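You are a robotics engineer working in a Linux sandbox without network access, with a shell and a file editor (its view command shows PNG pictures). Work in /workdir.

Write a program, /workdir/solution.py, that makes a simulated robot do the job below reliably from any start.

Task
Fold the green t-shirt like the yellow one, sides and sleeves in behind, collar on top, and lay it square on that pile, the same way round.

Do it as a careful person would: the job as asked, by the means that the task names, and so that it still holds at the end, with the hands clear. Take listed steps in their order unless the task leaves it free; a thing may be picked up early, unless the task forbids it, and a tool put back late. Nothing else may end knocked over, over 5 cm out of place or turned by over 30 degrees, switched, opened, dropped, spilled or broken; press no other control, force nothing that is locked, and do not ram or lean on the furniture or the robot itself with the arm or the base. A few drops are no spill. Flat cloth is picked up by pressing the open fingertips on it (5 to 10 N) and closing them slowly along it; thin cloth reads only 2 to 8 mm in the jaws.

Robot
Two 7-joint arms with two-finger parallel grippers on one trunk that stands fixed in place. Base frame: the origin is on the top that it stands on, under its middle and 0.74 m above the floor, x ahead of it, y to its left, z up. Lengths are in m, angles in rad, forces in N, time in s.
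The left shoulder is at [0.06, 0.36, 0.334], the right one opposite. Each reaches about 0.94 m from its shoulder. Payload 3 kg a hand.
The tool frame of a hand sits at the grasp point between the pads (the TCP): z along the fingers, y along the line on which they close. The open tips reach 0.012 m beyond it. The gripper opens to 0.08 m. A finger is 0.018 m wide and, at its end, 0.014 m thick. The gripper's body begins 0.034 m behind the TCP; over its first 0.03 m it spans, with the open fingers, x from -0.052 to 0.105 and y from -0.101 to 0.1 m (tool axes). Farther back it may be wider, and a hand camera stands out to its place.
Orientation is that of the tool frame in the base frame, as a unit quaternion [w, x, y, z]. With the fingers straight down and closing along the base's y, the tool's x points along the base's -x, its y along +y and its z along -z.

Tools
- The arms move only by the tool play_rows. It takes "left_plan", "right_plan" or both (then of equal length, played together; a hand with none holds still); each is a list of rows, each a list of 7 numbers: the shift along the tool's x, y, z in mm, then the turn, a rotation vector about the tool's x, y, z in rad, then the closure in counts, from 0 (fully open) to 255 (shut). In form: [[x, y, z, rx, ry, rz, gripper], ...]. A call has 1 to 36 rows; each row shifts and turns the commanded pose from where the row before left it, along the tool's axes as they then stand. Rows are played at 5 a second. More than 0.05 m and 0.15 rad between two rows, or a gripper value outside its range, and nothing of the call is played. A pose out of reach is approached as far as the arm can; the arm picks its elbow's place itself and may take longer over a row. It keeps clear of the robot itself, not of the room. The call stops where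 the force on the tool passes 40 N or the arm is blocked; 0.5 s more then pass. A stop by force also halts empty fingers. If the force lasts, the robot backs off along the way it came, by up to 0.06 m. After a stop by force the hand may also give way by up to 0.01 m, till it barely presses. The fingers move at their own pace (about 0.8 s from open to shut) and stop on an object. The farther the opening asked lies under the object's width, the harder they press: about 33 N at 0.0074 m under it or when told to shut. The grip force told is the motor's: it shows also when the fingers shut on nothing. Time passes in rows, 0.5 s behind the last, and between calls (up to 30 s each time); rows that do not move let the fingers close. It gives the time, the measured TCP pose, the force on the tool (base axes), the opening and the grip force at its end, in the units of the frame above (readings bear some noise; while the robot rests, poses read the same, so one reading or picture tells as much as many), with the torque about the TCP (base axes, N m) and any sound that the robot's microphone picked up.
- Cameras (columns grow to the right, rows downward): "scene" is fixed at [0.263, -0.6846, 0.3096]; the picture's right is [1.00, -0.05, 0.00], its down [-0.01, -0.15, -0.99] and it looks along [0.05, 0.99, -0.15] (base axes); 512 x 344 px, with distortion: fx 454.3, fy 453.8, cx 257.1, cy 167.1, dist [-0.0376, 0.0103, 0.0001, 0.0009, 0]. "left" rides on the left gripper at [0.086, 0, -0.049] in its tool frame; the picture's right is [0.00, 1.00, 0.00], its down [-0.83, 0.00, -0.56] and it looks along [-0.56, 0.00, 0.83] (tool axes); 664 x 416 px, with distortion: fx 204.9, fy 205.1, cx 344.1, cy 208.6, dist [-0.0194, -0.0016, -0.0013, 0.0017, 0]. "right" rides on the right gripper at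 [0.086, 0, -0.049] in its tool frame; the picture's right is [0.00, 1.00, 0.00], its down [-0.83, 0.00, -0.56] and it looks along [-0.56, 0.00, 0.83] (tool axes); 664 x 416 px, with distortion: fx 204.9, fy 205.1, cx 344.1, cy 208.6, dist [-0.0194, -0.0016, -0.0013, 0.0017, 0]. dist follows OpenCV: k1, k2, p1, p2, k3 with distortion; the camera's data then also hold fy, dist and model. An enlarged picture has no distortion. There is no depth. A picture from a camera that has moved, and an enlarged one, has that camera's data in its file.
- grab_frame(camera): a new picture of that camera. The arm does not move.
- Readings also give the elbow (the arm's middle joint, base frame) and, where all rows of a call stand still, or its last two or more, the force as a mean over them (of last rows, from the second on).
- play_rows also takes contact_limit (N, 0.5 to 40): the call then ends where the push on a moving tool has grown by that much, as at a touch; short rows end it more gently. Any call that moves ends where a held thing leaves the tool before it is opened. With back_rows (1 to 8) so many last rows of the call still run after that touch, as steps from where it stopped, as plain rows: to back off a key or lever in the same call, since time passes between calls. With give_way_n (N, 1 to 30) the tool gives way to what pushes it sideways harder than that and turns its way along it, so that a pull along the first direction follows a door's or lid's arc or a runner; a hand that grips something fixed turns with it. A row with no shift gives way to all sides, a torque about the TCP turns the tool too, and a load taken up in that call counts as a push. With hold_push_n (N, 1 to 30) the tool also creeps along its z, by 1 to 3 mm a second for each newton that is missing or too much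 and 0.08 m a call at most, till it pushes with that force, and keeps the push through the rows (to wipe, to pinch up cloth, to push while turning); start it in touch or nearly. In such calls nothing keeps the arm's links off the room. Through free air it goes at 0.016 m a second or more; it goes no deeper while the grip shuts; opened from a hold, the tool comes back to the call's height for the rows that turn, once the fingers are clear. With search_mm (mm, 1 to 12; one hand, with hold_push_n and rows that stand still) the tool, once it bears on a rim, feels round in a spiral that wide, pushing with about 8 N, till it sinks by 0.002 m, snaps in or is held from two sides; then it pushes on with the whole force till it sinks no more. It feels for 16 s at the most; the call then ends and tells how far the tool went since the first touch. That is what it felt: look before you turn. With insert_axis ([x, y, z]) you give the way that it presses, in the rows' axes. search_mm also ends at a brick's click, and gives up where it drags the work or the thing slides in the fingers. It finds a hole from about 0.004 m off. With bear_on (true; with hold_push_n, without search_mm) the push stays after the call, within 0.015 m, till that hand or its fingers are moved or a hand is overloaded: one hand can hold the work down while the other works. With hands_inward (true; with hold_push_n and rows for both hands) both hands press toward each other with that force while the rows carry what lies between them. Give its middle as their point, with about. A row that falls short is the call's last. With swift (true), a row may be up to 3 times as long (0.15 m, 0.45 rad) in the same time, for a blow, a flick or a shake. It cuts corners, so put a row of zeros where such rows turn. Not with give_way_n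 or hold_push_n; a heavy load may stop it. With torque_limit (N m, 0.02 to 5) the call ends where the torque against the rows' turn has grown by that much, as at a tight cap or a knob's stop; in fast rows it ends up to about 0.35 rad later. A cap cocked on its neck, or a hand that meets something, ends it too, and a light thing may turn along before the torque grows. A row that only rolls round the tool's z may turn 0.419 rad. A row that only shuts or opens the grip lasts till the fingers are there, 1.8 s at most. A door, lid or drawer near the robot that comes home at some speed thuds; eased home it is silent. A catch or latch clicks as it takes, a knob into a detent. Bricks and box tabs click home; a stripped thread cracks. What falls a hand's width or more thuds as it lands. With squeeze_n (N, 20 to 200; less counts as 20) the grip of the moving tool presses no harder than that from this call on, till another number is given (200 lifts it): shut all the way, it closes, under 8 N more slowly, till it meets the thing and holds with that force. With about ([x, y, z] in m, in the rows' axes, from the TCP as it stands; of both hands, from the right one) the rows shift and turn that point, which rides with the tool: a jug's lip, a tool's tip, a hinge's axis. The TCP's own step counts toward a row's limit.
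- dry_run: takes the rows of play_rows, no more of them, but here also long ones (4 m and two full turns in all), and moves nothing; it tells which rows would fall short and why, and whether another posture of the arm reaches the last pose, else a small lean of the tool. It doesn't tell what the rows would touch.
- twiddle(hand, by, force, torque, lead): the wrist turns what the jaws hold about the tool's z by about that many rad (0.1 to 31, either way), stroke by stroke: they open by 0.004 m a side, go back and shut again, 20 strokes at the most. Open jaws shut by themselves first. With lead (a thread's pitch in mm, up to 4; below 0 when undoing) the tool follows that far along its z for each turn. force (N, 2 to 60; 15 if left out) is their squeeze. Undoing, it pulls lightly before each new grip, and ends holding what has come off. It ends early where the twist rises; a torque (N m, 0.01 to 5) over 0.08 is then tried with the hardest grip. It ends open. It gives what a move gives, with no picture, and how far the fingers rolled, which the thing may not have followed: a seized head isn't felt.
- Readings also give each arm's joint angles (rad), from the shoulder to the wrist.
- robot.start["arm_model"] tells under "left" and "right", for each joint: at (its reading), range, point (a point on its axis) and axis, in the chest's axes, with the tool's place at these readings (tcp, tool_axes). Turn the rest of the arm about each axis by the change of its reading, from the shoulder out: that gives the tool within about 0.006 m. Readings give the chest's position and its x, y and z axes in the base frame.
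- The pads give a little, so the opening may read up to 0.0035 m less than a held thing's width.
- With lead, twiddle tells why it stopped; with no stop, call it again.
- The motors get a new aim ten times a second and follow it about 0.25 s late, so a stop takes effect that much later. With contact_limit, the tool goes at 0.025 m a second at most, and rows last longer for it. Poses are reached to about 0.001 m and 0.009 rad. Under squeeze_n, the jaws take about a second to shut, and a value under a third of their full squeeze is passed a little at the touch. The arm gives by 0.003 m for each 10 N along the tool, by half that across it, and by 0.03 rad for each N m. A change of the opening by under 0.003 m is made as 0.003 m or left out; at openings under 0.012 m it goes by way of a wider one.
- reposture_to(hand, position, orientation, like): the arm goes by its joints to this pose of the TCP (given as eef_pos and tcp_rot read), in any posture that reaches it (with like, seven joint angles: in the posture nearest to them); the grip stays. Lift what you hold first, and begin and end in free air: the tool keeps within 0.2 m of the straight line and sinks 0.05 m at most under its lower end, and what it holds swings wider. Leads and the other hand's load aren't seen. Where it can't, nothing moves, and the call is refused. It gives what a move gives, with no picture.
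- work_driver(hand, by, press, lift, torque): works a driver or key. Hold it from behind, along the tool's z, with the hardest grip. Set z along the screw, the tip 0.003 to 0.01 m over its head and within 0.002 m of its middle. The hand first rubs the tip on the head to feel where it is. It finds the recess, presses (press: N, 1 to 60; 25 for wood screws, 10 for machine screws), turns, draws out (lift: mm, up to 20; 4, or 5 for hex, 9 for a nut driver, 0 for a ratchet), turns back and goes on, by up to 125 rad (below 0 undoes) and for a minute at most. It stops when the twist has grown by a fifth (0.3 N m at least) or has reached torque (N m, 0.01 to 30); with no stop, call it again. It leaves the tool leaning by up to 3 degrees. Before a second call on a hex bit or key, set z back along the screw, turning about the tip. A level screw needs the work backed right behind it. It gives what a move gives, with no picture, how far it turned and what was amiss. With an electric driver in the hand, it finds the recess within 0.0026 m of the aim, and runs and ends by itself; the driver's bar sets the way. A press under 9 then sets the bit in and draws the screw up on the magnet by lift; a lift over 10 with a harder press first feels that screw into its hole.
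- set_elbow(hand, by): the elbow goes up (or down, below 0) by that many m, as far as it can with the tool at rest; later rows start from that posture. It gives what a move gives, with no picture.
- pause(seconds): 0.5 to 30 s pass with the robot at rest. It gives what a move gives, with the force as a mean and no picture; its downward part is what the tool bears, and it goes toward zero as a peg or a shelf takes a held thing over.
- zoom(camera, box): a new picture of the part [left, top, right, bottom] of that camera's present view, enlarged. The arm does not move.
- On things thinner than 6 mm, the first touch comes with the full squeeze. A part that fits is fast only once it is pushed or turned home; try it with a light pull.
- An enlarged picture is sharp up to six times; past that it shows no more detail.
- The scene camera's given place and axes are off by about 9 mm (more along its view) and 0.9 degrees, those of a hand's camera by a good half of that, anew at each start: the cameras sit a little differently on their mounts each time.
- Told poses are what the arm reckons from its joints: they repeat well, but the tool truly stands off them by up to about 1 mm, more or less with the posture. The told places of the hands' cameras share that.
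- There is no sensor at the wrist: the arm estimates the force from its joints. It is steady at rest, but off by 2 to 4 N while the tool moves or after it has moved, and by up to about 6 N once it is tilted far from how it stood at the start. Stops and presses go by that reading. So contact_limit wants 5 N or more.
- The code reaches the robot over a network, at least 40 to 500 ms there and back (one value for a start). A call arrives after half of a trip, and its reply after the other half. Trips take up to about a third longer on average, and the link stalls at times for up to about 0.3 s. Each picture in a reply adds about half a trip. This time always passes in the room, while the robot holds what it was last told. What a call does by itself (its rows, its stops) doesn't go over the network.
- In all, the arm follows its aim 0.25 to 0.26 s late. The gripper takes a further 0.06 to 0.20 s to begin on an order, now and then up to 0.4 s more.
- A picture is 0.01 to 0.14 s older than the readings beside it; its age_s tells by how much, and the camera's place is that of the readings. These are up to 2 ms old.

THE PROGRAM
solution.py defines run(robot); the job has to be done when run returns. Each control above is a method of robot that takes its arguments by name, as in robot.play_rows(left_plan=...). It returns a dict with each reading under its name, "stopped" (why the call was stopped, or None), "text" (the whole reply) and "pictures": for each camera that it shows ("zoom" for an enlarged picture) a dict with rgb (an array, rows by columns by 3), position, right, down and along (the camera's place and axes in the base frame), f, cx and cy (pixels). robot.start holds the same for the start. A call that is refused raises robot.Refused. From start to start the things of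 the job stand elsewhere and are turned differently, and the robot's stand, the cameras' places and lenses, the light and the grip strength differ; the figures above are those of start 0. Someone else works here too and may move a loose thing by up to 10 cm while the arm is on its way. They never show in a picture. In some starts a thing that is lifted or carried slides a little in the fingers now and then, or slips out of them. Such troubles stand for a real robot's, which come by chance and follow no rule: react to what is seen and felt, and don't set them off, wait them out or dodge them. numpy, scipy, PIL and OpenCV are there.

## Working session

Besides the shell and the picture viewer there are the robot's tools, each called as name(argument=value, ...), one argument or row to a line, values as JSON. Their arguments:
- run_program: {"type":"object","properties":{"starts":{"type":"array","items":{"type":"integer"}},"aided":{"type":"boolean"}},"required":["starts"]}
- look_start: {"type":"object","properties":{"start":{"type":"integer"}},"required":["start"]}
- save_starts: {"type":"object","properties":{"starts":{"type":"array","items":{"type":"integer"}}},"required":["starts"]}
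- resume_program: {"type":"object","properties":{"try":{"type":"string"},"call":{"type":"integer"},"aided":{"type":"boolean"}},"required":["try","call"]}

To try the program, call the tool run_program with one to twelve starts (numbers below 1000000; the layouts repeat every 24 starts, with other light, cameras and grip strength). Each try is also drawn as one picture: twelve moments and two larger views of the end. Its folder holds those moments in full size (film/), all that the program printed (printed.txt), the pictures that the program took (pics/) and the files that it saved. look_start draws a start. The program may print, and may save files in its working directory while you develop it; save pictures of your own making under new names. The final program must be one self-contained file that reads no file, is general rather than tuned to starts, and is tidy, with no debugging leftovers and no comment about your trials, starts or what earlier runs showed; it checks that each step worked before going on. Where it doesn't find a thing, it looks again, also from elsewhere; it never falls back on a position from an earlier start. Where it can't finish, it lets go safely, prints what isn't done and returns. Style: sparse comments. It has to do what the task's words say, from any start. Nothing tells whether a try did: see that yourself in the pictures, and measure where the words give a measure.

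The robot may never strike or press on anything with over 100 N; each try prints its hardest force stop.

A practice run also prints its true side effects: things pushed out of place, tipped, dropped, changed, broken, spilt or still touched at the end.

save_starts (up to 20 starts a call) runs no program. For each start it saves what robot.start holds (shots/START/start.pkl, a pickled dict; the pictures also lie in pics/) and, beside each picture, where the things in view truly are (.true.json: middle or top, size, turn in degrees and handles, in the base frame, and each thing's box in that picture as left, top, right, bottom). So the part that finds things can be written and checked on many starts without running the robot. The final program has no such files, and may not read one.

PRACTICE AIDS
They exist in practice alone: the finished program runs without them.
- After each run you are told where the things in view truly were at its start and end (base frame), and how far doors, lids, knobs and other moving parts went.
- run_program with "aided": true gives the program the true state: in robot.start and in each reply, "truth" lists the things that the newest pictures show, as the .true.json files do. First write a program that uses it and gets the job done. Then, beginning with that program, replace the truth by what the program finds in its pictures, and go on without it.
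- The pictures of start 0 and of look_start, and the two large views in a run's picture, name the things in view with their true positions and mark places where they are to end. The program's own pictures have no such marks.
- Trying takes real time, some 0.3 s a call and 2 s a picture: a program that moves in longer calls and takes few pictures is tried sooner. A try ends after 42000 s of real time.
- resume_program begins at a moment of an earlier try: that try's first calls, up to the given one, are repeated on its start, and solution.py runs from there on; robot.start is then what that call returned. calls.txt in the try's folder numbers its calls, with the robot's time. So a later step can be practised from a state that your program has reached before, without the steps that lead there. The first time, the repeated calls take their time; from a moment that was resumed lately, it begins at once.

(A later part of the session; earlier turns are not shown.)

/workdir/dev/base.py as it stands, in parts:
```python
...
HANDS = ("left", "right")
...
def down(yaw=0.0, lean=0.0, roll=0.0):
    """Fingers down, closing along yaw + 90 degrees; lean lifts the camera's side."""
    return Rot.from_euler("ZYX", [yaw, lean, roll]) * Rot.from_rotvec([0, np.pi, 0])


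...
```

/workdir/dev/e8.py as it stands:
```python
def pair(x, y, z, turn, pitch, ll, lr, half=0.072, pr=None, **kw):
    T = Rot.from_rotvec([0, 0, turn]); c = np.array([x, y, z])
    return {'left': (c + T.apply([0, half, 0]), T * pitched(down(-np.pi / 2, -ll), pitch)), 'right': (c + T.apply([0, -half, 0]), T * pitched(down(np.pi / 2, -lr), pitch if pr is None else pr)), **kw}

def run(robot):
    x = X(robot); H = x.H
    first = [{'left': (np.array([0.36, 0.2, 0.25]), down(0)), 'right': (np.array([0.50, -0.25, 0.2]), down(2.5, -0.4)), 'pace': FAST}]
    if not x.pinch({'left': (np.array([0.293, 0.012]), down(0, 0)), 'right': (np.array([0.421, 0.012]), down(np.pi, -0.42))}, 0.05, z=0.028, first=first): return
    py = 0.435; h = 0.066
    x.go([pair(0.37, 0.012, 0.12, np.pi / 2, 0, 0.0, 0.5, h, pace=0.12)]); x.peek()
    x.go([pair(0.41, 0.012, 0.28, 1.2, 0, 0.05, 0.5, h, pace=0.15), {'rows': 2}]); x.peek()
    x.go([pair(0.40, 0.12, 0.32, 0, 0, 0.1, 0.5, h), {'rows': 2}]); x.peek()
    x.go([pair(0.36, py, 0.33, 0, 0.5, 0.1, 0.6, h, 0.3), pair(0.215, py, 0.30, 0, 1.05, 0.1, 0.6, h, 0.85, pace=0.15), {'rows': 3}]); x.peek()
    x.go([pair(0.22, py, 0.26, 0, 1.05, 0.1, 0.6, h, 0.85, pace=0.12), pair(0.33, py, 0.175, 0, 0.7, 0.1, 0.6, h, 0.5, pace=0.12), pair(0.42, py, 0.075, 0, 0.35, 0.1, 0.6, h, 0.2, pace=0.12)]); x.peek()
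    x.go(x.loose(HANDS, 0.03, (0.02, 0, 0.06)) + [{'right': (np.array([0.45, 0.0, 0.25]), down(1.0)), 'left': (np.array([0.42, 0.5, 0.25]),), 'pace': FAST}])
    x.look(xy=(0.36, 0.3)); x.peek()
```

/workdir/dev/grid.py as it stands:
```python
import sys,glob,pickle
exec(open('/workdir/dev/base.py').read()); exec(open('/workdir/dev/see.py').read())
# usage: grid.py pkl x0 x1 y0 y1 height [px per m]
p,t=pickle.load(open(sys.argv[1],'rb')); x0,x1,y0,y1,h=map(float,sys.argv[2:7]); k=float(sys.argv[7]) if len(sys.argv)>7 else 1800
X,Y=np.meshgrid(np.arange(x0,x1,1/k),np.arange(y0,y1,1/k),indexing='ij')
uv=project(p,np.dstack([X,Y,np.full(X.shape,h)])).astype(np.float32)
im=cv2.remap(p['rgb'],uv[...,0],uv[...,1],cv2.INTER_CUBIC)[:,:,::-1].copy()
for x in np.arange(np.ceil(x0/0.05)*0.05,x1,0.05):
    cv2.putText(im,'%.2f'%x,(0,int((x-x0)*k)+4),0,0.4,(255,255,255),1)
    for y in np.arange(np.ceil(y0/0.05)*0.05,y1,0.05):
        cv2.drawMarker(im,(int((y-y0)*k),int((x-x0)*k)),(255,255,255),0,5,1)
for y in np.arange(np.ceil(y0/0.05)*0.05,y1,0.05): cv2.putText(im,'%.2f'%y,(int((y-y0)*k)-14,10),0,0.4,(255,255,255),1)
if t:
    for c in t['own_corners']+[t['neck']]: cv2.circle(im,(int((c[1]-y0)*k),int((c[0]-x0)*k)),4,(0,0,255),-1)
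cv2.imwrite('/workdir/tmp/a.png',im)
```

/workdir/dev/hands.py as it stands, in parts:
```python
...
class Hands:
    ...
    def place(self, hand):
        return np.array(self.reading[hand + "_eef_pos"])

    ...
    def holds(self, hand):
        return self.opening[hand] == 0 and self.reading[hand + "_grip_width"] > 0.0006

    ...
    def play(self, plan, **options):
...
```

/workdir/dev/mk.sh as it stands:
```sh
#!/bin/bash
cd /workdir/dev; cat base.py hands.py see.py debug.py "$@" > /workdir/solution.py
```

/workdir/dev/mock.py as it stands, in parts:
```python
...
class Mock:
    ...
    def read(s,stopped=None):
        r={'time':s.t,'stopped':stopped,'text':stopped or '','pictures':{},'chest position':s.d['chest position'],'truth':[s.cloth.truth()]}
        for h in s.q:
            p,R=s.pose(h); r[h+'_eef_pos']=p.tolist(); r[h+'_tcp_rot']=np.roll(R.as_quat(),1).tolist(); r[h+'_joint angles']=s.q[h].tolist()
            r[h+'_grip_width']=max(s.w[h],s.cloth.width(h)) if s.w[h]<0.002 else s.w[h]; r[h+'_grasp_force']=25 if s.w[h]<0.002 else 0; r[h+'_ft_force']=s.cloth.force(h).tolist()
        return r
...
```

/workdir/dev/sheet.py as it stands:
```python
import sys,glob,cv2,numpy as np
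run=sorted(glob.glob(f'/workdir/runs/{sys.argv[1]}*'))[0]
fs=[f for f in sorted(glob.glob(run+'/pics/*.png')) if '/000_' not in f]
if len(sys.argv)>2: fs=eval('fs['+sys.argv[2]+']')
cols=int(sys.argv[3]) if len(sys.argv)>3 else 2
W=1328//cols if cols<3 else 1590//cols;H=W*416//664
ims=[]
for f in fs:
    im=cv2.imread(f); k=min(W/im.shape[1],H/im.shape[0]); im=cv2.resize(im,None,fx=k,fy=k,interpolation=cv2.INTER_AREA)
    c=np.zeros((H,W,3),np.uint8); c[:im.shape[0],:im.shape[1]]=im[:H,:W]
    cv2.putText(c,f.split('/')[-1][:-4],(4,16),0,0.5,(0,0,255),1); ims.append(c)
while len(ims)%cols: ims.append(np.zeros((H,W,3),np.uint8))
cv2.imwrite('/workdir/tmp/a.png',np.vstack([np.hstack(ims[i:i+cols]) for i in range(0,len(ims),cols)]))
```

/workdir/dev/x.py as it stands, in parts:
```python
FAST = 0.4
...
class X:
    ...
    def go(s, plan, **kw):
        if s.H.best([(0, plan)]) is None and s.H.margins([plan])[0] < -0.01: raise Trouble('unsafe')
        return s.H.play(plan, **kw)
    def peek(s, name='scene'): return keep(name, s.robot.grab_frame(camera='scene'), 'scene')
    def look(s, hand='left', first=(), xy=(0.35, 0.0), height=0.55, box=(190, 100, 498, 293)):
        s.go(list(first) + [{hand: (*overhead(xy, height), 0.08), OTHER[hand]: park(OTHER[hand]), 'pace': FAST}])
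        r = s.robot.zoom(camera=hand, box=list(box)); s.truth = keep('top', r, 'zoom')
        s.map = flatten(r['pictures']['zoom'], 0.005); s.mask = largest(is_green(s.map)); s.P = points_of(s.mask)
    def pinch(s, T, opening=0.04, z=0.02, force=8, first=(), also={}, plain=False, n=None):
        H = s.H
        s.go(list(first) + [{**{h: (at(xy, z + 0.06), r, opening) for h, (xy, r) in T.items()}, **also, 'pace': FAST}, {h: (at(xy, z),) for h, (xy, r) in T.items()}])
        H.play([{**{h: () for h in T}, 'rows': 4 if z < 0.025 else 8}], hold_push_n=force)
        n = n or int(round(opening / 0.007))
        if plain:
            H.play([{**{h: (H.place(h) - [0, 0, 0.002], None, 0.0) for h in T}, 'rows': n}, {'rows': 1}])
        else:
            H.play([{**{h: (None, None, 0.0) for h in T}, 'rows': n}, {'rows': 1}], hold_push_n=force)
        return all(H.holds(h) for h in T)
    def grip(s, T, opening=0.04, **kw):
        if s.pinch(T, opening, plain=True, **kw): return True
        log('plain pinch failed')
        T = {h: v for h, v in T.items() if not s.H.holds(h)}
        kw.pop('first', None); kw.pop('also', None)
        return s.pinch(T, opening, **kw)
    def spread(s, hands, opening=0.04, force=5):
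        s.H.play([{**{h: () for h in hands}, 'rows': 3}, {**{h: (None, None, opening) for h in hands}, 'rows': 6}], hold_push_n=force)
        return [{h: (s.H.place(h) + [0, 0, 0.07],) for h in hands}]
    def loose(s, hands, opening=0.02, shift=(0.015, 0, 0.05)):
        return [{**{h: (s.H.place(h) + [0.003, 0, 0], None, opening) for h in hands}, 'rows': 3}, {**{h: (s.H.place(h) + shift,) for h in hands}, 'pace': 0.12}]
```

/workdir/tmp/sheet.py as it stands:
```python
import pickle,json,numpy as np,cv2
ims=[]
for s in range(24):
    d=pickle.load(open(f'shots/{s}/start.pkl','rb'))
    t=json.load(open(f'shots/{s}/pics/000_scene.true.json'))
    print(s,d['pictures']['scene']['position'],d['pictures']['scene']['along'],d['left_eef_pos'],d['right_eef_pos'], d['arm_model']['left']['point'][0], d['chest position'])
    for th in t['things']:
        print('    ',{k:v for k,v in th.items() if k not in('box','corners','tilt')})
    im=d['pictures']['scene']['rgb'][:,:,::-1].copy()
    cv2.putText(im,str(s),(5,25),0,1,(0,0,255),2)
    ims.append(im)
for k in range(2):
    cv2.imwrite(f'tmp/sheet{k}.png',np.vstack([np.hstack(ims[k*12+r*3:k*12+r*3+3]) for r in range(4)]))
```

View /workdir/tmp/a.png

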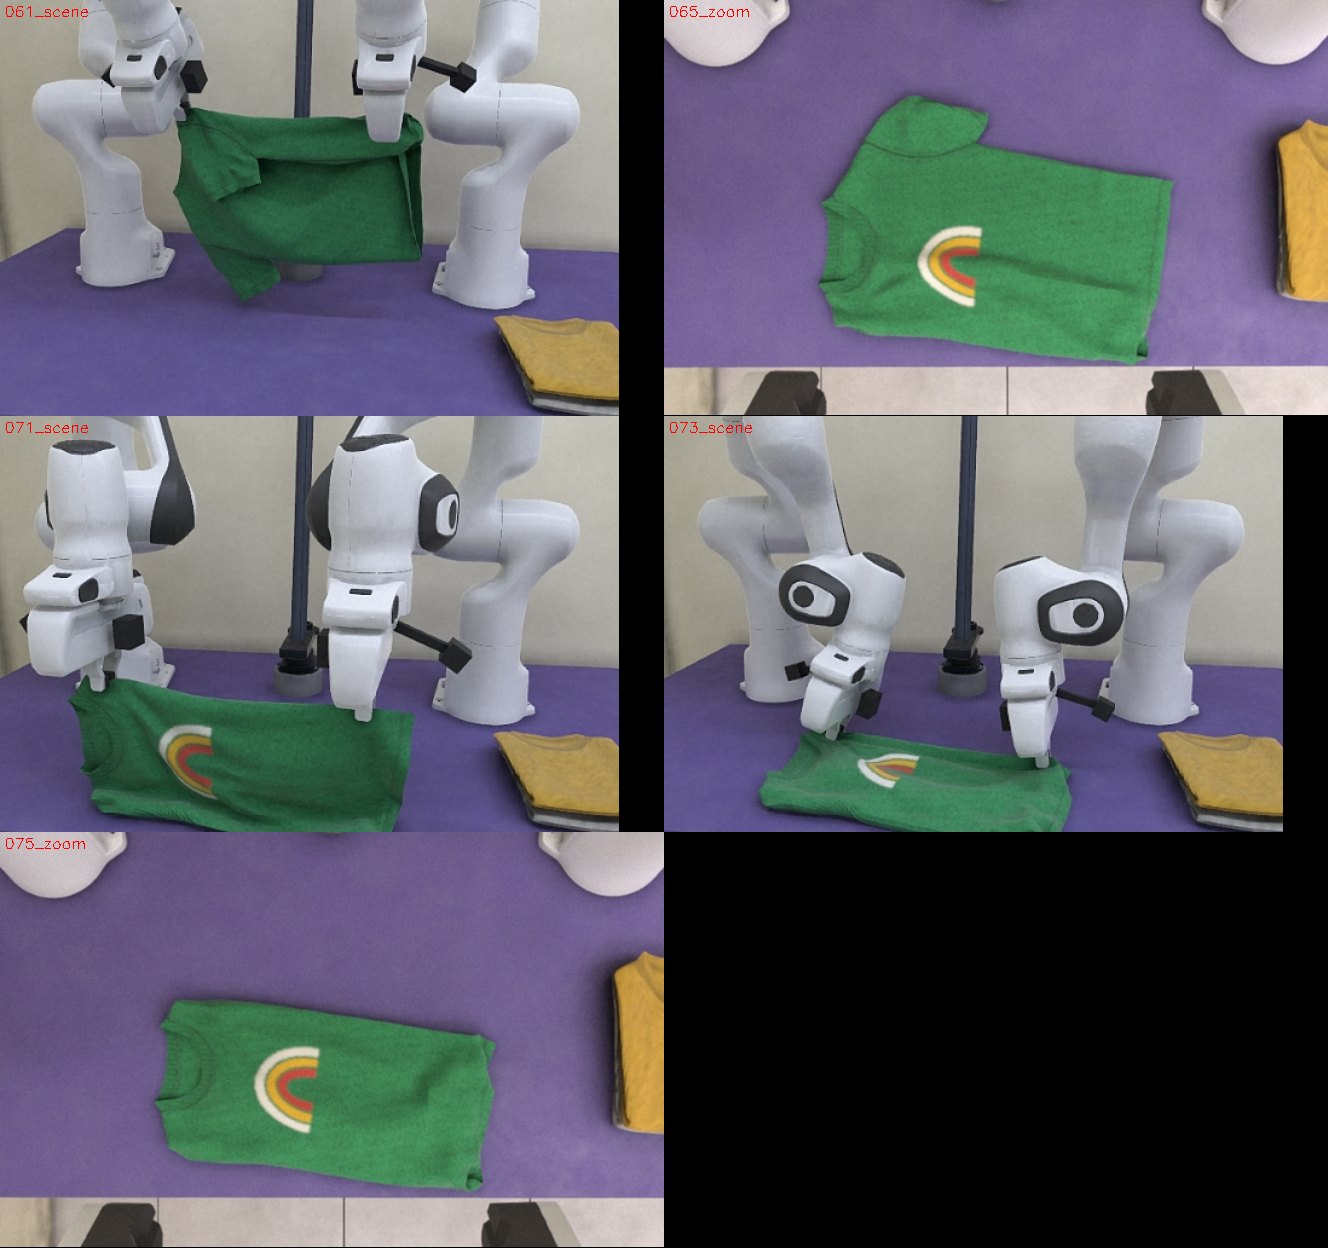

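```bash
cd /workdir; grep -h -B1 "stopped in row" runs/00*/log.txt runs/01[0-4]*/log.txt | cut -c1-330; echo; grep -c hold_push runs/007*/log.txt; grep -h "hold_push" runs/007*/log.txt | sed -E 's/q=\[[^]]*\]//g; s/miss=[0-9.]+//g' | cut -c1-200; python3 dev/grid.py runs/015_start3/p05_top.pkl 0.2 0.54 -0.27 0.27 0.012 2200
```

```text
  t=84.8 real=2550 n=2 contact_limit l:[0.549 0.157 0.439] miss=0.053 w=0.0035 F=[-0.4 -3.7  0.6] q=[ 0.2 -0.1  0.2  1.9  0.   1.3 -1.9] r:[ 0.55  -0.158  0.439] miss=0.052 w=0.0040 F=[-2.2  6.2  0.4] q=[ 0.2 -0.1  0.2  1.9  0.   1.3  0.3]
    !! ["stopped in row 1 (right hand): the force on the tool changed by as much as was asked; the commanded pose now lies on the row's line, as far along as the tool got"]
--
  t=66.8 real=2469 n=2 contact_limit l:[0.549 0.113 0.438] miss=0.055 w=0.0089 F=[-1.2 -1.7  0.2] q=[-1.4  0.1  2.   1.9 -0.1  1.3  1.4] r:[ 0.549 -0.112  0.437] miss=0.056 w=0.0038 F=[-0.4  1.7  0.4] q=[ 0.3 -0.   0.2  1.8  0.   1.3 -2.9]
    !! ["stopped in row 1 (left hand): the force on the tool changed by as much as was asked; the commanded pose now lies on the row's line, as far along as the tool got"]
--
  t=89.9 real=2966 n=2 contact_limit l:[0.55  0.18  0.439] miss=0.015 w=0.0024 F=[ 0.2 -4.1  1.5] q=[-1.3  0.6  1.9  1.9 -0.5  1.5  0.3] r:[ 0.55 -0.18  0.44] miss=0.015 w=0.0032 F=[-1.2  2.7 -0.1] q=[-0.1 -0.1  0.4  1.9  0.1  1.3 -1.4]
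    !! ["stopped in row 2 (left hand): the force on the tool changed by as much as was asked; the commanded pose now lies on the row's line, as far along as the tool got"]
--
  t=107.6 real=3197 n=2 contact_limit l:[0.549 0.13  0.437] miss=0.058 w=0.0053 F=[-0.1 -2.6 -0.5] q=[ 0.2 -0.1  0.3  1.9  0.   1.3 -2. ] r:[ 0.551 -0.128  0.437] miss=0.060 w=0.0034 F=[0.4 3.3 0.5] q=[-0.1 -0.1  0.5  1.9  0.   1.3  0.5]
    !! ["stopped in row 1 (right hand): the force on the tool changed by as much as was asked; the commanded pose now lies on the row's line, as far along as the tool got"]
--
  t=125.4 real=3498 n=13 swift l:[0.217 0.111 0.019] miss=0.538 w=0.0170 F=[-0.5 -1.3  4.2] q=[0.2 0.3 0.6 2.8 0.8 0.4 0.3] r:[ 0.161 -0.059  0.018] miss=0.608 w=0.0003 F=[0.6 0.7 2.7] q=[0.3 0.4 0.8 2.7 1.5 0.3 0.2]
    !! ['the right forearm leant on something, up to 32 N', 'hardest press of base, trunk or arm so far: 31 N', 'stops so far: 1, the hardest at 59 N', 'stopped in row 1 (right hand): the force on the tool passed its limit at 59 N (the readings are from after the stop); the commanded pose is now the measured one']
--
  t=71.3 real=2297 n=2 contact_limit l:[0.551 0.166 0.437] miss=0.059 w=0.0037 F=[-0.6 -4.2 -0.7] q=[ 0.1 -0.1  0.2  1.9  0.   1.3  0.5] r:[ 0.55  -0.162  0.437] miss=0.063 w=0.0052 F=[ 0.7  2.3 -0.3] q=[-0.1 -0.1  0.5  1.9  0.1  1.3 -2.2]
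    !! ["stopped in row 1 (left hand): the force on the tool changed by as much as was asked; the commanded pose now lies on the row's line, as far along as the tool got"]
--
  t=75.5 real=3254 n=2 contact_limit l:[0.55  0.145 0.437] miss=0.039 w=0.0036 F=[-0.3 -0.2 -0.6] q=[ 0.1 -0.1  0.3  1.9  0.   1.3  0.9] r:[ 0.549 -0.147  0.438] miss=0.037 w=0.0029 F=[0.8 2.6 0.5] q=[ 0.2 -0.1  0.2  1.9  0.   1.3 -1.8]
    !! ["stopped in row 2 (right hand): the force on the tool changed by as much as was asked; the commanded pose now lies on the row's line, as far along as the tool got"]
--
  t=95.3 real=2967 n=2 contact_limit l:[0.551 0.148 0.437] miss=0.058 w=0.0043 F=[-1.3 -2.5  1.5] q=[ 0.3 -0.1  0.1  1.9  0.   1.3 -1.3] r:[ 0.552 -0.147  0.437] miss=0.059 w=0.0037 F=[ 0.   1.9 -0.2] q=[ 0.1 -0.1  0.3  1.9  0.   1.3  0.5]
    !! ["stopped in row 1 (right hand): the force on the tool changed by as much as was asked; the commanded pose now lies on the row's line, as far along as the tool got"]
--
  t=119.9 real=3380 n=2 contact_limit l:[0.55  0.161 0.438] miss=0.049 w=0.0015 F=[-2.  -3.   0.4] q=[ 0.2 -0.1  0.2  1.9  0.   1.3 -0.3] r:[ 0.549 -0.163  0.438] miss=0.048 w=0.0022 F=[-0.1  1.9 -2.1] q=[ 0.2 -0.1  0.2  1.9  0.   1.3 -0.6]
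    !! ["stopped in row 1 (left hand): the force on the tool changed by as much as was asked; the commanded pose now lies on the row's line, as far along as the tool got"]
--
  t=116.1 real=530 n=7  l:[ 0.48  -0.099  0.017] miss=0.003 w=0.0126 F=[-0.6  1.   3.4] q=[ 0.5  0.8  0.3  1.9 -0.4  0.6 -2. ] r:[ 0.161 -0.095  0.018] miss=0.003 w=0.0118 F=[ 1.8 -4.1  2.1] q=[0.2 0.4 0.8 2.9 0.2 0.2 0.8]
    !! ['stops so far: 1, the hardest at 59 N', 'stopped in row 4 (right hand): the force on the tool passed its limit at 59 N (the readings are from after the stop); the commanded pose is now the measured one']

runs/007_start0/log.txt:5
runs/007_start1/log.txt:4
runs/007_start10/log.txt:5
runs/007_start11/log.txt:7
runs/007_start2/log.txt:3
runs/007_start3/log.txt:5
runs/007_start4/log.txt:5
runs/007_start5/log.txt:3
runs/007_start6/log.txt:4
runs/007_start7/log.txt:4
runs/007_start8/log.txt:3
runs/007_start9/log.txt:6
  t=10.9 real=393 n=6 hold_push_n r:[ 0.25  -0.065  0.025]  w=0.0043 F=[-2.4  4.1  5.2] 
  t=37.5 real=1487 n=6 hold_push_n l:[0.379 0.015 0.015]  w=0.0037 F=[-0.5 -2.1  8.1] 
  t=57.2 real=2042 n=6 hold_push_n r:[ 0.369 -0.121  0.017]  w=0.0032 F=[-2.3  5.9  8.1] 
  t=78.8 real=2433 n=6 hold_push_n l:[0.27  0.    0.018]  w=0.0035 F=[-1.  -0.9  8.1]  r:[ 0.485 -0.179  0.015]  w=0.0045 F=[-1.6  3.5  8.4] 
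  t=106.4 real=2810 n=6 hold_push_n l:[0.485 0.103 0.016]  w=0.0000 F=[-0.6  0.3  1.6]  r:[ 0.366 -0.095  0.016]  w=0.0000 F=[-3.1  2.2  7.4] 
  t=7.5 real=237 n=6 hold_push_n r:[0.353 0.083 0.038]  w=0.0000 F=[-1.1 -0.3  1. ] 
  t=18.4 real=869 n=6 hold_push_n r:[0.322 0.082 0.026]  w=0.0032 F=[-2.3 -3.3  8.1] 
  t=33.8 real=1363 n=6 hold_push_n l:[ 0.291 -0.032  0.02 ]  w=0.0000 F=[0.6 1.8 1.3] 
  t=38.9 real=1525 n=6 hold_push_n l:[ 0.308 -0.038  0.023]  w=0.0000 F=[ 1.9  0.8 -0.2] 
  t=13.5 real=615 n=6 hold_push_n r:[0.334 0.127 0.021]  w=0.0000 F=[-1.3 -1.6  7.3] 
  t=19.5 real=879 n=6 hold_push_n r:[0.305 0.115 0.032]  w=0.0000 F=[-1.5  0.8  1.3] 
  t=34.5 real=1297 n=6 hold_push_n l:[0.26  0.157 0.028]  w=0.0086 F=[1.3 1.3 8. ] 
  t=60.2 real=2202 n=6 hold_push_n l:[0.454 0.241 0.023]  w=0.0097 F=[-3.3 -1.5  9.6]  r:[0.277 0.158 0.018]  w=0.0041 F=[ 1.4 -0.1  8.5] 
  t=82.8 real=2821 n=6 hold_push_n l:[0.366 0.065 0.017]  w=0.0024 F=[-1.8  1.4  6.7]  r:[ 0.197 -0.118  0.019]  w=0.0035 F=[-0.8  1.2  9.3] 
  t=8.2 real=246 n=6 hold_push_n r:[ 0.361 -0.194  0.038]  w=0.0000 F=[ 0.6  0.8 -1. ] 
  t=15.4 real=623 n=6 hold_push_n r:[ 0.347 -0.154  0.027]  w=0.0019 F=[1.5 0.5 6.9] 
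  t=32.0 real=1238 n=6 hold_push_n l:[0.34  0.001 0.019]  w=0.0068 F=[-0.3  0.   7.6] 
  t=48.3 real=1857 n=6 hold_push_n r:[ 0.321 -0.095  0.016]  w=0.0000 F=[0.5 1.2 6.9] 
  t=64.2 real=2363 n=6 hold_push_n r:[ 0.32  -0.078  0.016]  w=0.0025 F=[0.7 0.5 8.4] 
  t=101.1 real=3047 n=6 hold_push_n l:[ 0.307 -0.007  0.018]  w=0.0065 F=[ 0.7 -0.9  7.6]  r:[ 0.474 -0.172  0.015]  w=0.0034 F=[1.2 0.9 7.9] 
  t=124.2 real=3465 n=6 hold_push_n l:[0.218 0.111 0.019]  w=0.0031 F=[ 0.  -0.9  9.4]  r:[ 0.161 -0.059  0.018]  w=0.0000 F=[1.8 1.7 6.7] 
  t=8.6 real=310 n=6 hold_push_n r:[ 0.379 -0.001  0.025]  w=0.0022 F=[-1.5 -0.6  6. ] 
  t=28.2 real=994 n=6 hold_push_n l:[0.331 0.007 0.015]  w=0.0001 F=[0.4 1.1 7.7] 
  t=43.4 real=1511 n=6 hold_push_n l:[ 0.324 -0.007  0.018]  w=0.0000 F=[1.5 0.9 1.7] 
  t=8.6 real=389 n=6 hold_push_n r:[ 0.287 -0.093  0.024]  w=0.0037 F=[0.2 0.6 8.6] 
  t=28.4 real=1141 n=6 hold_push_n l:[0.383 0.011 0.016]  w=0.0033 F=[ 0.7 -1.3  6.5] 
  t=47.1 real=1761 n=6 hold_push_n r:[ 0.364 -0.133  0.017]  w=0.0022 F=[ 0.8 -4.1 10. ] 
  t=66.5 real=2139 n=6 hold_push_n l:[0.459 0.201 0.015]  w=0.0037 F=[-0.3 -0.3  6.6]  r:[ 0.293 -0.061  0.016]  w=0.0059 F=[ 4.  -1.9  8.5] 
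  t=93.4 real=2716 n=6 hold_push_n l:[0.451 0.047 0.015]  w=0.0000 F=[-0.3  0.3  6. ]  r:[ 0.399 -0.175  0.016]  w=0.0000 F=[ 3.8 -5.2  8.3] 
  t=16.6 real=826 n=6 hold_push_n r:[0.332 0.054 0.024]  w=0.0029 F=[0.1 1.7 8.1] 
  t=32.7 real=1375 n=6 hold_push_n l:[0.312 0.026 0.017]  w=0.0047 F=[-0.4 -1.7  8.4] 
  t=53.3 real=2686 n=6 hold_push_n r:[ 0.342 -0.106  0.015]  w=0.0046 F=[2.7 2.2 6.8] 
  t=69.1 real=2984 n=6 hold_push_n l:[0.455 0.181 0.019]  w=0.0036 F=[-0.2 -0.8  8.3]  r:[ 0.321 -0.003  0.019]  w=0.0029 F=[1.8 0.5 7.5] 
  t=91.5 real=3510 n=6 hold_push_n l:[ 0.484 -0.087  0.015]  w=0.0000 F=[-0.5  2.4  8.3]  r:[ 0.205 -0.161  0.018]  w=0.0032 F=[ 1.  -2.4  7.4] 
  t=16.6 real=740 n=6 hold_push_n r:[ 0.346 -0.005  0.023]  w=0.0042 F=[-1.6 -0.9  8.7] 
  t=30.4 real=1217 n=6 hold_push_n l:[ 0.371 -0.008  0.021]  w=0.0000 F=[-1.8 -0.1  0.9] 
  t=35.3 real=1364 n=6 hold_push_n l:[ 0.364 -0.021  0.023]  w=0.0000 F=[-1.5 -0.2  0.2] 
  t=11.7 real=499 n=6 hold_push_n r:[ 0.33  -0.058  0.024]  w=0.0029 F=[-1.1 -0.5  7.4] 
  t=38.2 real=1524 n=6 hold_push_n l:[0.351 0.033 0.017]  w=0.0077 F=[ 1.5 -1.4  7.4] 
  t=52.0 real=1902 n=6 hold_push_n r:[ 0.361 -0.155  0.017]  w=0.0000 F=[0.5 0.1 0. ] 
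  t=57.6 real=2053 n=6 hold_push_n r:[ 0.361 -0.139  0.02 ]  w=0.0000 F=[-0.4 -1.6  0.6] 
  t=7.8 real=234 n=6 hold_push_n r:[0.319 0.135 0.03 ]  w=0.0000 F=[-1.8 -0.8  0.3] 
  t=17.2 real=677 n=6 hold_push_n r:[0.288 0.128 0.041]  w=0.0000 F=[-0.5  1.3  0.6] 
  t=30.2 real=1025 n=6 hold_push_n l:[0.233 0.167 0.026]  w=0.0113 F=[0.9 0.9 7.4] 
  t=46.4 real=1473 n=6 hold_push_n l:[0.3   0.171 0.213]  w=0.0000 F=[1.6 1.6 0.8]  r:[0.475 0.056 0.141]  w=0.0000 F=[ 0.7 -1.4  0. ] 
  t=10.5 real=386 n=6 hold_push_n r:[ 0.316 -0.033  0.026]  w=0.0020 F=[-2.2  1.1  6.5] 
  t=31.1 real=1161 n=6 hold_push_n l:[0.337 0.011 0.016]  w=0.0000 F=[-0.6  1.4  6.6] 
  t=46.3 real=1645 n=6 hold_push_n l:[ 0.332 -0.003  0.016]  w=0.0000 F=[-1.1 -0.9  7.1] 
  t=8.4 real=264 n=6 hold_push_n r:[ 0.278 -0.149  0.02 ]  w=0.0000 F=[ 2.  -3.   7.3] 
  t=21.7 real=865 n=6 hold_push_n r:[ 0.243 -0.103  0.026]  w=0.0075 F=[-0.3  1.4  6.9] 
  t=55.1 real=2044 n=6 hold_push_n l:[ 0.348 -0.095  0.02 ]  w=0.0032 F=[-1.6  0.1  7.1] 
  t=70.9 real=2465 n=6 hold_push_n r:[ 0.328 -0.093  0.018]  w=0.0037 F=[1.3 1.7 7.7] 
  t=90.7 real=2861 n=6 hold_push_n l:[0.356 0.053 0.016]  w=0.0045 F=[-0.8 -0.6  8.2]  r:[ 0.498 -0.178  0.018]  w=0.0040 F=[-2.   1.3  7.5] 
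  t=114.8 real=3279 n=6 hold_push_n l:[ 0.495 -0.017  0.015]  w=0.0018 F=[-2.3 -1.3 12.7]  r:[ 0.237 -0.13   0.018]  w=0.0025 F=[-0.5 -3.9 15.1] 
```

View /workdir/tmp/a.png

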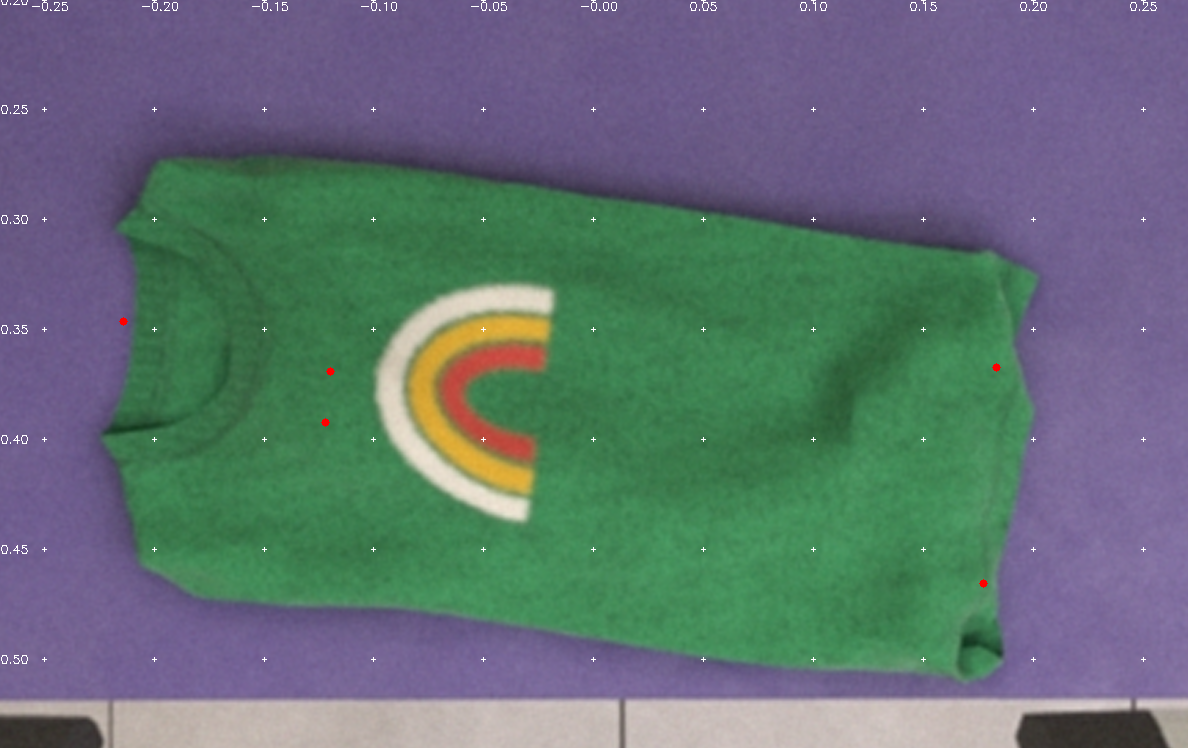

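```bash
cd /workdir; tail -1 runs/015_start3/calls.txt; python3 - <<'EOF'
s=open('/workdir/dev/x.py').read()
a=s.index("        H.play([{**{h: () for h in T}, 'rows': 4 if"); b=s.index("    def grip(")
s=s[:a]+'''        for k in range(4):
            H.play([{**{h: () for h in T}, 'rows': 4 if z < 0.025 or k else 7}], hold_push_n=force)
            if all(H.reading[h + '_ft_force'][2] > 0.55 * force for h in T): break
        for k in range(3):
            H.opening.update({h: H.reading[h + '_grip_width'] for h in T})
            w = max(H.opening[h] for h in T)
            slow = [{**{h: (None, None, 0.014) for h in T}, 'rows': int(np.ceil((w - 0.014) / 0.006))}] if w > 0.016 else []
            H.play(slow + [{h: (None, None, 0.0) for h in T}], hold_push_n=force)
            if not H.reading['stopped']: break
        return all(H.holds(h) for h in T)
'''+s[b:]
s=s.replace("{**{h: (s.H.place(h) + [0.003, 0, 0], None, opening) for h in hands}, 'rows': 3}","{h: (None, None, opening) for h in hands}")
open('/workdir/dev/x.py','w').write(s)
s=open('/workdir/dev/e8.py').read()
s=s[:s.index('def run')]+'''def run(robot):
    x = X(robot); H = x.H
    first = [{'left': (np.array([0.36, 0.2, 0.25]), down(0)), 'right': (np.array([0.50, -0.25, 0.2]), down(2.5, -0.4)), 'pace': FAST}]
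    t = np.pi / 2 - 0.1
    g = pair(0.385, 0.003, 0, t, 0, 0, 0.33, 0.079)
    if not x.pinch({h: (g[h][0][:2], g[h][1]) for h in HANDS}, 0.05, z=0.025, force=7, first=first): return
    py = 0.435; h = 0.081
    x.go([pair(0.39, 0.003, 0.12, t, 0, 0.0, 0.4, h, pace=0.12), pair(0.41, 0.012, 0.28, 1.2, 0, 0.05, 0.4, h, pace=0.15), pair(0.40, 0.12, 0.32, 0, 0, 0.1, 0.4, h), {'rows': 2}]); x.peek()
    x.go([pair(0.36, py, 0.33, 0, 0.4, 0.1, 0.5, h, 0.2), pair(0.235, py, 0.30, 0, 0.85, 0.1, 0.5, h, 0.65, pace=0.15), {'rows': 2}]); x.peek()
    x.go([pair(0.24, py, 0.26, 0, 0.85, 0.1, 0.5, h, 0.65, pace=0.12), pair(0.335, py, 0.18, 0, 0.6, 0.1, 0.5, h, 0.45, pace=0.12), pair(0.418, py, 0.075, 0, 0.4, 0.1, 0.5, h, 0.3, pace=0.12)])
    x.go(x.loose(HANDS, 0.03, (0.02, 0, 0.06)) + [{'right': (np.array([0.45, 0.0, 0.25]), down(1.0)), 'left': (np.array([0.42, 0.5, 0.25]),), 'pace': FAST}])
    x.look(xy=(0.38, 0.435), height=0.5, box=(230, 100, 458, 243))
'''
open('/workdir/dev/e10.py','w').write(s)
EOF
dev/mk.sh x.py e10.py; STATE=/workdir/runs/015_start3/state.pkl python3 dev/mock.py static 3; grep -v ^pic runs/m_start3/log.txt | cut -c1-230 | tail -18
```

```text
55 149.4 s zoom
start 3 sim 37 real 1 
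plan 1 cost 0.00 margin 0.016 arms
  t=3.8 real=0 n=15 swift l:[0.306 0.011 0.025] miss=0.000 w=0.0499 F=[0. 0. 0.] q=[ 0.5  0.4  0.3  2.6 -0.6  0.2  1.3] r:[ 0.464 -0.005  0.025] miss=0.000 w=0.0499 F=[0. 0. 0.] q=[ 0.5  0.6  0.2  2.   0.2  0.7 -2.5]
  t=7.0 real=0 n=7 hold_push_n l:[0.306 0.011 0.016] miss=0.009 w=0.0499 F=[0. 0. 0.] q=[ 0.5  0.4  0.3  2.5 -0.6  0.2  1.3] r:[ 0.461 -0.005  0.016] miss=0.010 w=0.0499 F=[0. 0. 0.] q=[ 0.5  0.6  0.2  2.   0.2  0.7 -2.5]
  t=9.6 real=0 n=4 hold_push_n l:[0.306 0.011 0.016] miss=0.000 w=0.0499 F=[0. 0. 0.] q=[ 0.5  0.4  0.3  2.5 -0.6  0.2  1.3] r:[ 0.461 -0.005  0.016] miss=0.000 w=0.0499 F=[0. 0. 0.] q=[ 0.5  0.6  0.2  2.   0.2  0.7 -2.5]
  t=12.2 real=0 n=4 hold_push_n l:[0.306 0.011 0.016] miss=0.000 w=0.0499 F=[0. 0. 0.] q=[ 0.5  0.4  0.3  2.5 -0.6  0.2  1.3] r:[ 0.461 -0.005  0.016] miss=0.000 w=0.0499 F=[0. 0. 0.] q=[ 0.5  0.6  0.2  2.   0.2  0.7 -2.5]
  t=14.8 real=0 n=4 hold_push_n l:[0.306 0.011 0.016] miss=0.000 w=0.0499 F=[0. 0. 0.] q=[ 0.5  0.4  0.3  2.5 -0.6  0.2  1.3] r:[ 0.461 -0.005  0.016] miss=0.000 w=0.0499 F=[0. 0. 0.] q=[ 0.5  0.6  0.2  2.   0.2  0.7 -2.5]
  t=18.0 real=0 n=7 hold_push_n l:[0.306 0.011 0.016] miss=0.000 w=0.0040 F=[0. 0. 0.] q=[ 0.5  0.4  0.3  2.5 -0.6  0.2  1.3] r:[ 0.461 -0.005  0.016] miss=0.000 w=0.0040 F=[0. 0. 0.] q=[ 0.5  0.6  0.2  2.   0.2  0.7 -2.5]
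plan 1 cost 0.00 margin 0.019 arms
  t=23.2 real=1 n=22  l:[0.4   0.201 0.32 ] miss=0.000 w=0.0040 F=[0. 0. 0.] q=[ 0.4 -0.5 -0.   2.6  0.1  1.  -1.2] r:[0.4   0.039 0.32 ] miss=0.000 w=0.0040 F=[0. 0. 0.] q=[ 0.5 -0.2  0.3  2.4  0.5  0.7 -1.1]
plan 1 cost 0.00 margin 0.035 left joints
  t=27.4 real=1 n=15  l:[0.235 0.516 0.3  ] miss=0.000 w=0.0040 F=[0. 0. 0.] q=[ 0.  -0.4 -0.5  2.6 -0.4  1.8 -1.8] r:[0.235 0.354 0.3  ] miss=0.000 w=0.0040 F=[0. 0. 0.] q=[ 0.7  0.6  0.6  1.6  0.6  0.8 -0.6]
plan 1 cost 0.00 margin 0.039 left joints
  t=31.4 real=1 n=14  l:[0.418 0.516 0.075] miss=0.000 w=0.0040 F=[0. 0. 0.] q=[ 0.1  0.3 -0.5  2.5  0.1  0.8 -2. ] r:[0.418 0.354 0.075] miss=0.000 w=0.0040 F=[0. 0. 0.] q=[ 0.8  1.1  0.4  1.3  0.3  0.6 -0.8]
plan 1 cost 0.00 margin 0.048 right reach
  t=34.0 real=1 n=9 swift l:[0.42 0.5  0.25] miss=0.000 w=0.0301 F=[0. 0. 0.] q=[ 0.2 -0.1 -0.5  2.4 -0.1  1.3 -1.8] r:[ 0.45 -0.    0.25] miss=0.000 w=0.0301 F=[0. 0. 0.] q=[ 0.7  0.1  0.1  2.2 -0.   0.9 -0.3]
plan 1 cost 0.00 margin 0.050 right reach
  t=36.2 real=1 n=7 swift l:[0.424 0.435 0.411] miss=0.000 w=0.0800 F=[0. 0. 0.] q=[ 0.1 -0.2 -0.2  2.  -0.1  1.9 -0.1] r:[ 0.44 -0.5   0.33] miss=0.000 w=0.0301 F=[0. 0. 0.] q=[ 0.2 -0.3 -0.4  2.3 -0.3  1.3 -0.5]
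```

resume_program(
  try="015_start3",
  call=55,
  aided=true,
)

```text
start 3: the program ran to its end; ended at 182 s after 12 calls; force stops 3, the hardest at 71 N; side effects: none; picture: runs/016_start3/film.png
truly, at the start (base frame, m): green t-shirt middle [0.267, -0.006, 0.022], its own corners (two of the hem, then the upper outer ends) [[0.321, 0.008, 0.003], [0.262, -0.01, 0.002], [0.247, 0.061, 0.001], [0.289, -0.127, 0.001]], the middle of its top edge [0.216, -0.031, 0.002], 22% lying open; folded yellow t-shirt middle [0.319, 0.435, 0.031], turned 91.0 degrees; folded cream t-shirt middle [0.32, 0.443, 0.01], turned 89.0 degrees
truly, at the end (base frame, m): green t-shirt middle [0.34, 0.427, 0.056], its own corners (two of the hem, then the upper outer ends) [[0.285, 0.336, 0.027], [0.27, 0.494, 0.045], [0.283, 0.466, 0.055], [0.287, 0.402, 0.057]], the middle of its top edge [0.213, 0.441, 0.043], 34% lying open; folded yellow t-shirt middle [0.319, 0.435, 0.031], turned 91.0 degrees; folded cream t-shirt middle [0.32, 0.443, 0.01], turned 89.0 degrees
```

```bash
cd /workdir; grep -v "^    !! \['stops so far: [0-9], the hardest at [0-9]* N'\]" runs/016*/log.txt | cut -c1-260 ; python3 -c "
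import pickle;print(pickle.load(open('runs/016_start3/p03_top.pkl','rb'))[1])"; python3 dev/sheet.py 016 -3: 2
```

```text
plan 1 cost 0.00 margin 0.016 arms
  t=153.1 real=707 n=15 swift l:[0.305 0.01  0.025] miss=0.002 w=0.0500 F=[-0.9  0.7  0.4] q=[ 0.5  0.4  0.3  2.6 -0.6  0.2  1.3] r:[ 0.462 -0.004  0.025] miss=0.002 w=0.0503 F=[ 0.3 -2.8  0.3] q=[ 0.4  0.6  0.2  2.   0.1  0.7 -2.5]
  t=155.1 real=747 n=7 hold_push_n l:[0.305 0.011 0.015] miss=0.010 w=0.0500 F=[-0.3  0.6  3.1] q=[ 0.6  0.4  0.3  2.6 -0.6  0.2  1.3] r:[ 0.46  -0.003  0.017] miss=0.008 w=0.0503 F=[ 2.5 -3.4  6.5] q=[ 0.5  0.6  0.2  2.   0.1  0.7 -2.5]
  t=156.5 real=775 n=4 hold_push_n l:[0.305 0.01  0.015] miss=0.001 w=0.0500 F=[-1.   1.3  7. ] q=[ 0.6  0.4  0.3  2.5 -0.6  0.2  1.3] r:[ 0.46  -0.003  0.017] miss=0.000 w=0.0503 F=[ 2.6 -3.3  6.4] q=[ 0.5  0.6  0.2  2.   0.1  0.7 -2.5]
  t=163.7 real=939 n=8 hold_push_n l:[0.305 0.01  0.015] miss=0.001 w=0.0037 F=[-2.   5.3 22.8] q=[ 0.6  0.4  0.3  2.6 -0.6  0.2  1.3] r:[ 0.46  -0.003  0.017] miss=0.000 w=0.0067 F=[ 2.  -5.1  5.9] q=[ 0.5  0.6  0.2  2.   0.1  0.7 -2.5]
plan 1 cost 0.00 margin 0.020 arms
  t=168.7 real=1048 n=22  l:[0.401 0.201 0.317] miss=0.003 w=0.0033 F=[ 0.3 -1.2  0. ] q=[ 0.4 -0.5 -0.   2.6  0.1  1.  -1.2] r:[0.398 0.037 0.316] miss=0.005 w=0.0044 F=[ 2.6 -3.2 -2.1] q=[ 0.4 -0.2  0.4  2.4  0.6  0.7 -1.2]
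pic 1 scene {'own_corners': [[0.404, 0.029, 0.137], [0.427, 0.17, 0.122], [0.389, 0.142, 0.164], [0.395, 0.098, 0.165]], 'neck': [0.378, 0.124, 0.093], 'lies_open': 0.13}
plan 1 cost 0.00 margin 0.035 left joints
  t=172.6 real=1142 n=15  l:[0.236 0.516 0.299] miss=0.001 w=0.0033 F=[3.3 0.9 0.7] q=[ 0.1 -0.5 -0.5  2.6 -0.4  1.8 -1.8] r:[0.237 0.355 0.301] miss=0.002 w=0.0041 F=[ 1.7 -2.8 -0.8] q=[ 0.7  0.6  0.7  1.6  0.5  0.8 -0.5]
pic 2 scene {'own_corners': [[0.224, 0.347, 0.122], [0.227, 0.488, 0.102], [0.207, 0.463, 0.147], [0.218, 0.404, 0.152]], 'neck': [0.189, 0.438, 0.086], 'lies_open': 0.13}
plan 1 cost 0.00 margin 0.039 left joints
  t=176.4 real=1243 n=14  l:[0.418 0.515 0.074] miss=0.001 w=0.0033 F=[0.4 0.  0.5] q=[ 0.1  0.3 -0.5  2.5  0.1  0.8 -2. ] r:[0.419 0.354 0.075] miss=0.001 w=0.0041 F=[ 1.3 -3.4 -1.4] q=[ 0.7  1.1  0.4  1.3  0.3  0.6 -0.8]
plan 1 cost 0.00 margin 0.049 right reach
  t=179.2 real=1283 n=9 swift l:[0.42  0.5   0.251] miss=0.001 w=0.0303 F=[ 1.6  1.5 -1.3] q=[ 0.1 -0.2 -0.5  2.4 -0.1  1.3 -1.8] r:[ 0.451 -0.     0.25 ] miss=0.001 w=0.0303 F=[ 1.5 -1.1 -1.3] q=[ 0.6  0.1  0.1  2.2 -0.   0.9 -0.3]
plan 1 cost 0.00 margin 0.050 right reach
  t=181.4 real=1289 n=7 swift l:[0.424 0.436 0.411] miss=0.001 w=0.0795 F=[ 0.1  0.7 -1.9] q=[ 0.1 -0.2 -0.2  2.  -0.1  1.9 -0.1] r:[ 0.44  -0.499  0.332] miss=0.002 w=0.0303 F=[ 2.2 -2.3 -0.7] q=[ 0.1 -0.3 -0.4  2.4 -0.3  1.3 -0.5]
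pic 3 top {'own_corners': [[0.285, 0.336, 0.027], [0.27, 0.494, 0.045], [0.283, 0.466, 0.055], [0.287, 0.402, 0.057]], 'neck': [0.213, 0.441, 0.043], 'lies_open': 0.34}
{'name': 'green t-shirt', 'centre': [0.34, 0.427, 0.056], 'corners': [[0.229, 0.531, 0.047], [0.244, 0.325, 0.04], [0.425, 0.334, 0.057], [0.431, 0.536, 0.057]], 'top_z': 0.087, 'own_corners': [[0.285, 0.336, 0.027], [0.27, 0.494, 0.045], [0.283, 0.466, 0.055], [0.287, 0.402, 0.057]], 'lies_open': 0.34, 'neck': [0.213, 0.441, 0.043]}
```

View /workdir/tmp/a.png

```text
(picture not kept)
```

```bash
cd /workdir; python3 dev/grid.py runs/016_start3/p03_top.pkl 0.16 0.48 0.28 0.60 0.055 2400; python3 - <<'EOF'
import cv2,numpy as np
im=cv2.imread('/workdir/tmp/a.png'); k=2400
a=np.radians(1); c=np.array([0.319,0.435]); u=np.array([np.cos(a),np.sin(a)]); v=np.array([-u[1],u[0]])
P=np.array([c+i*0.1145*u+j*0.0945*v for i,j in((1,1),(1,-1),(-1,-1),(-1,1))])
cv2.polylines(im,[((P-[0.16,0.28])*k)[:,::-1].astype(np.int32)],True,(0,255,255),1); cv2.imwrite('/workdir/tmp/a.png',im)
EOF
```

```text
(no output)
```

View /workdir/tmp/a.png

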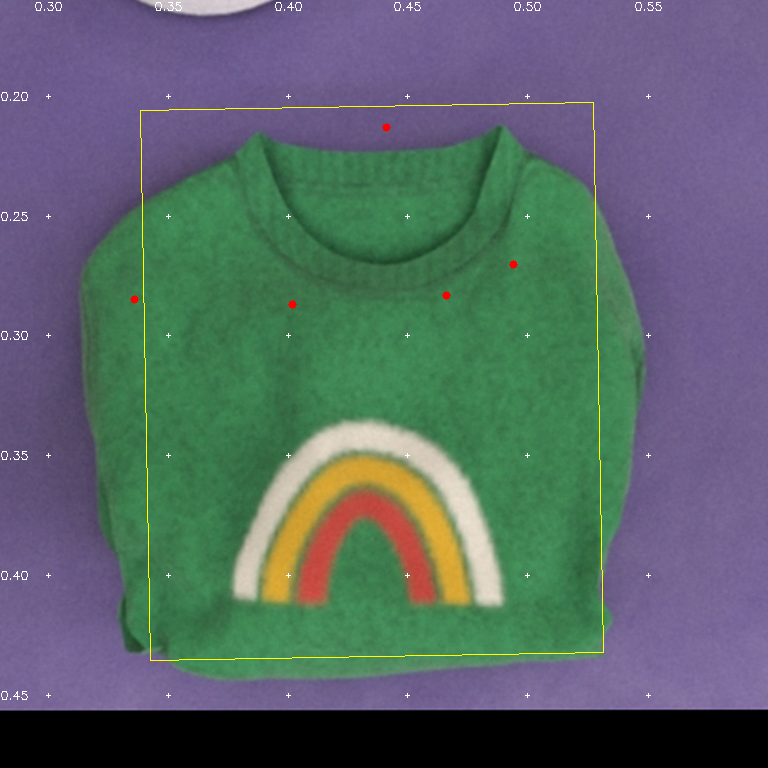

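```bash
cd /workdir; python3 dev/tops.py 007 0,3,4,9,10,11 3:5 1.15 4
```

```text
(no output)
```

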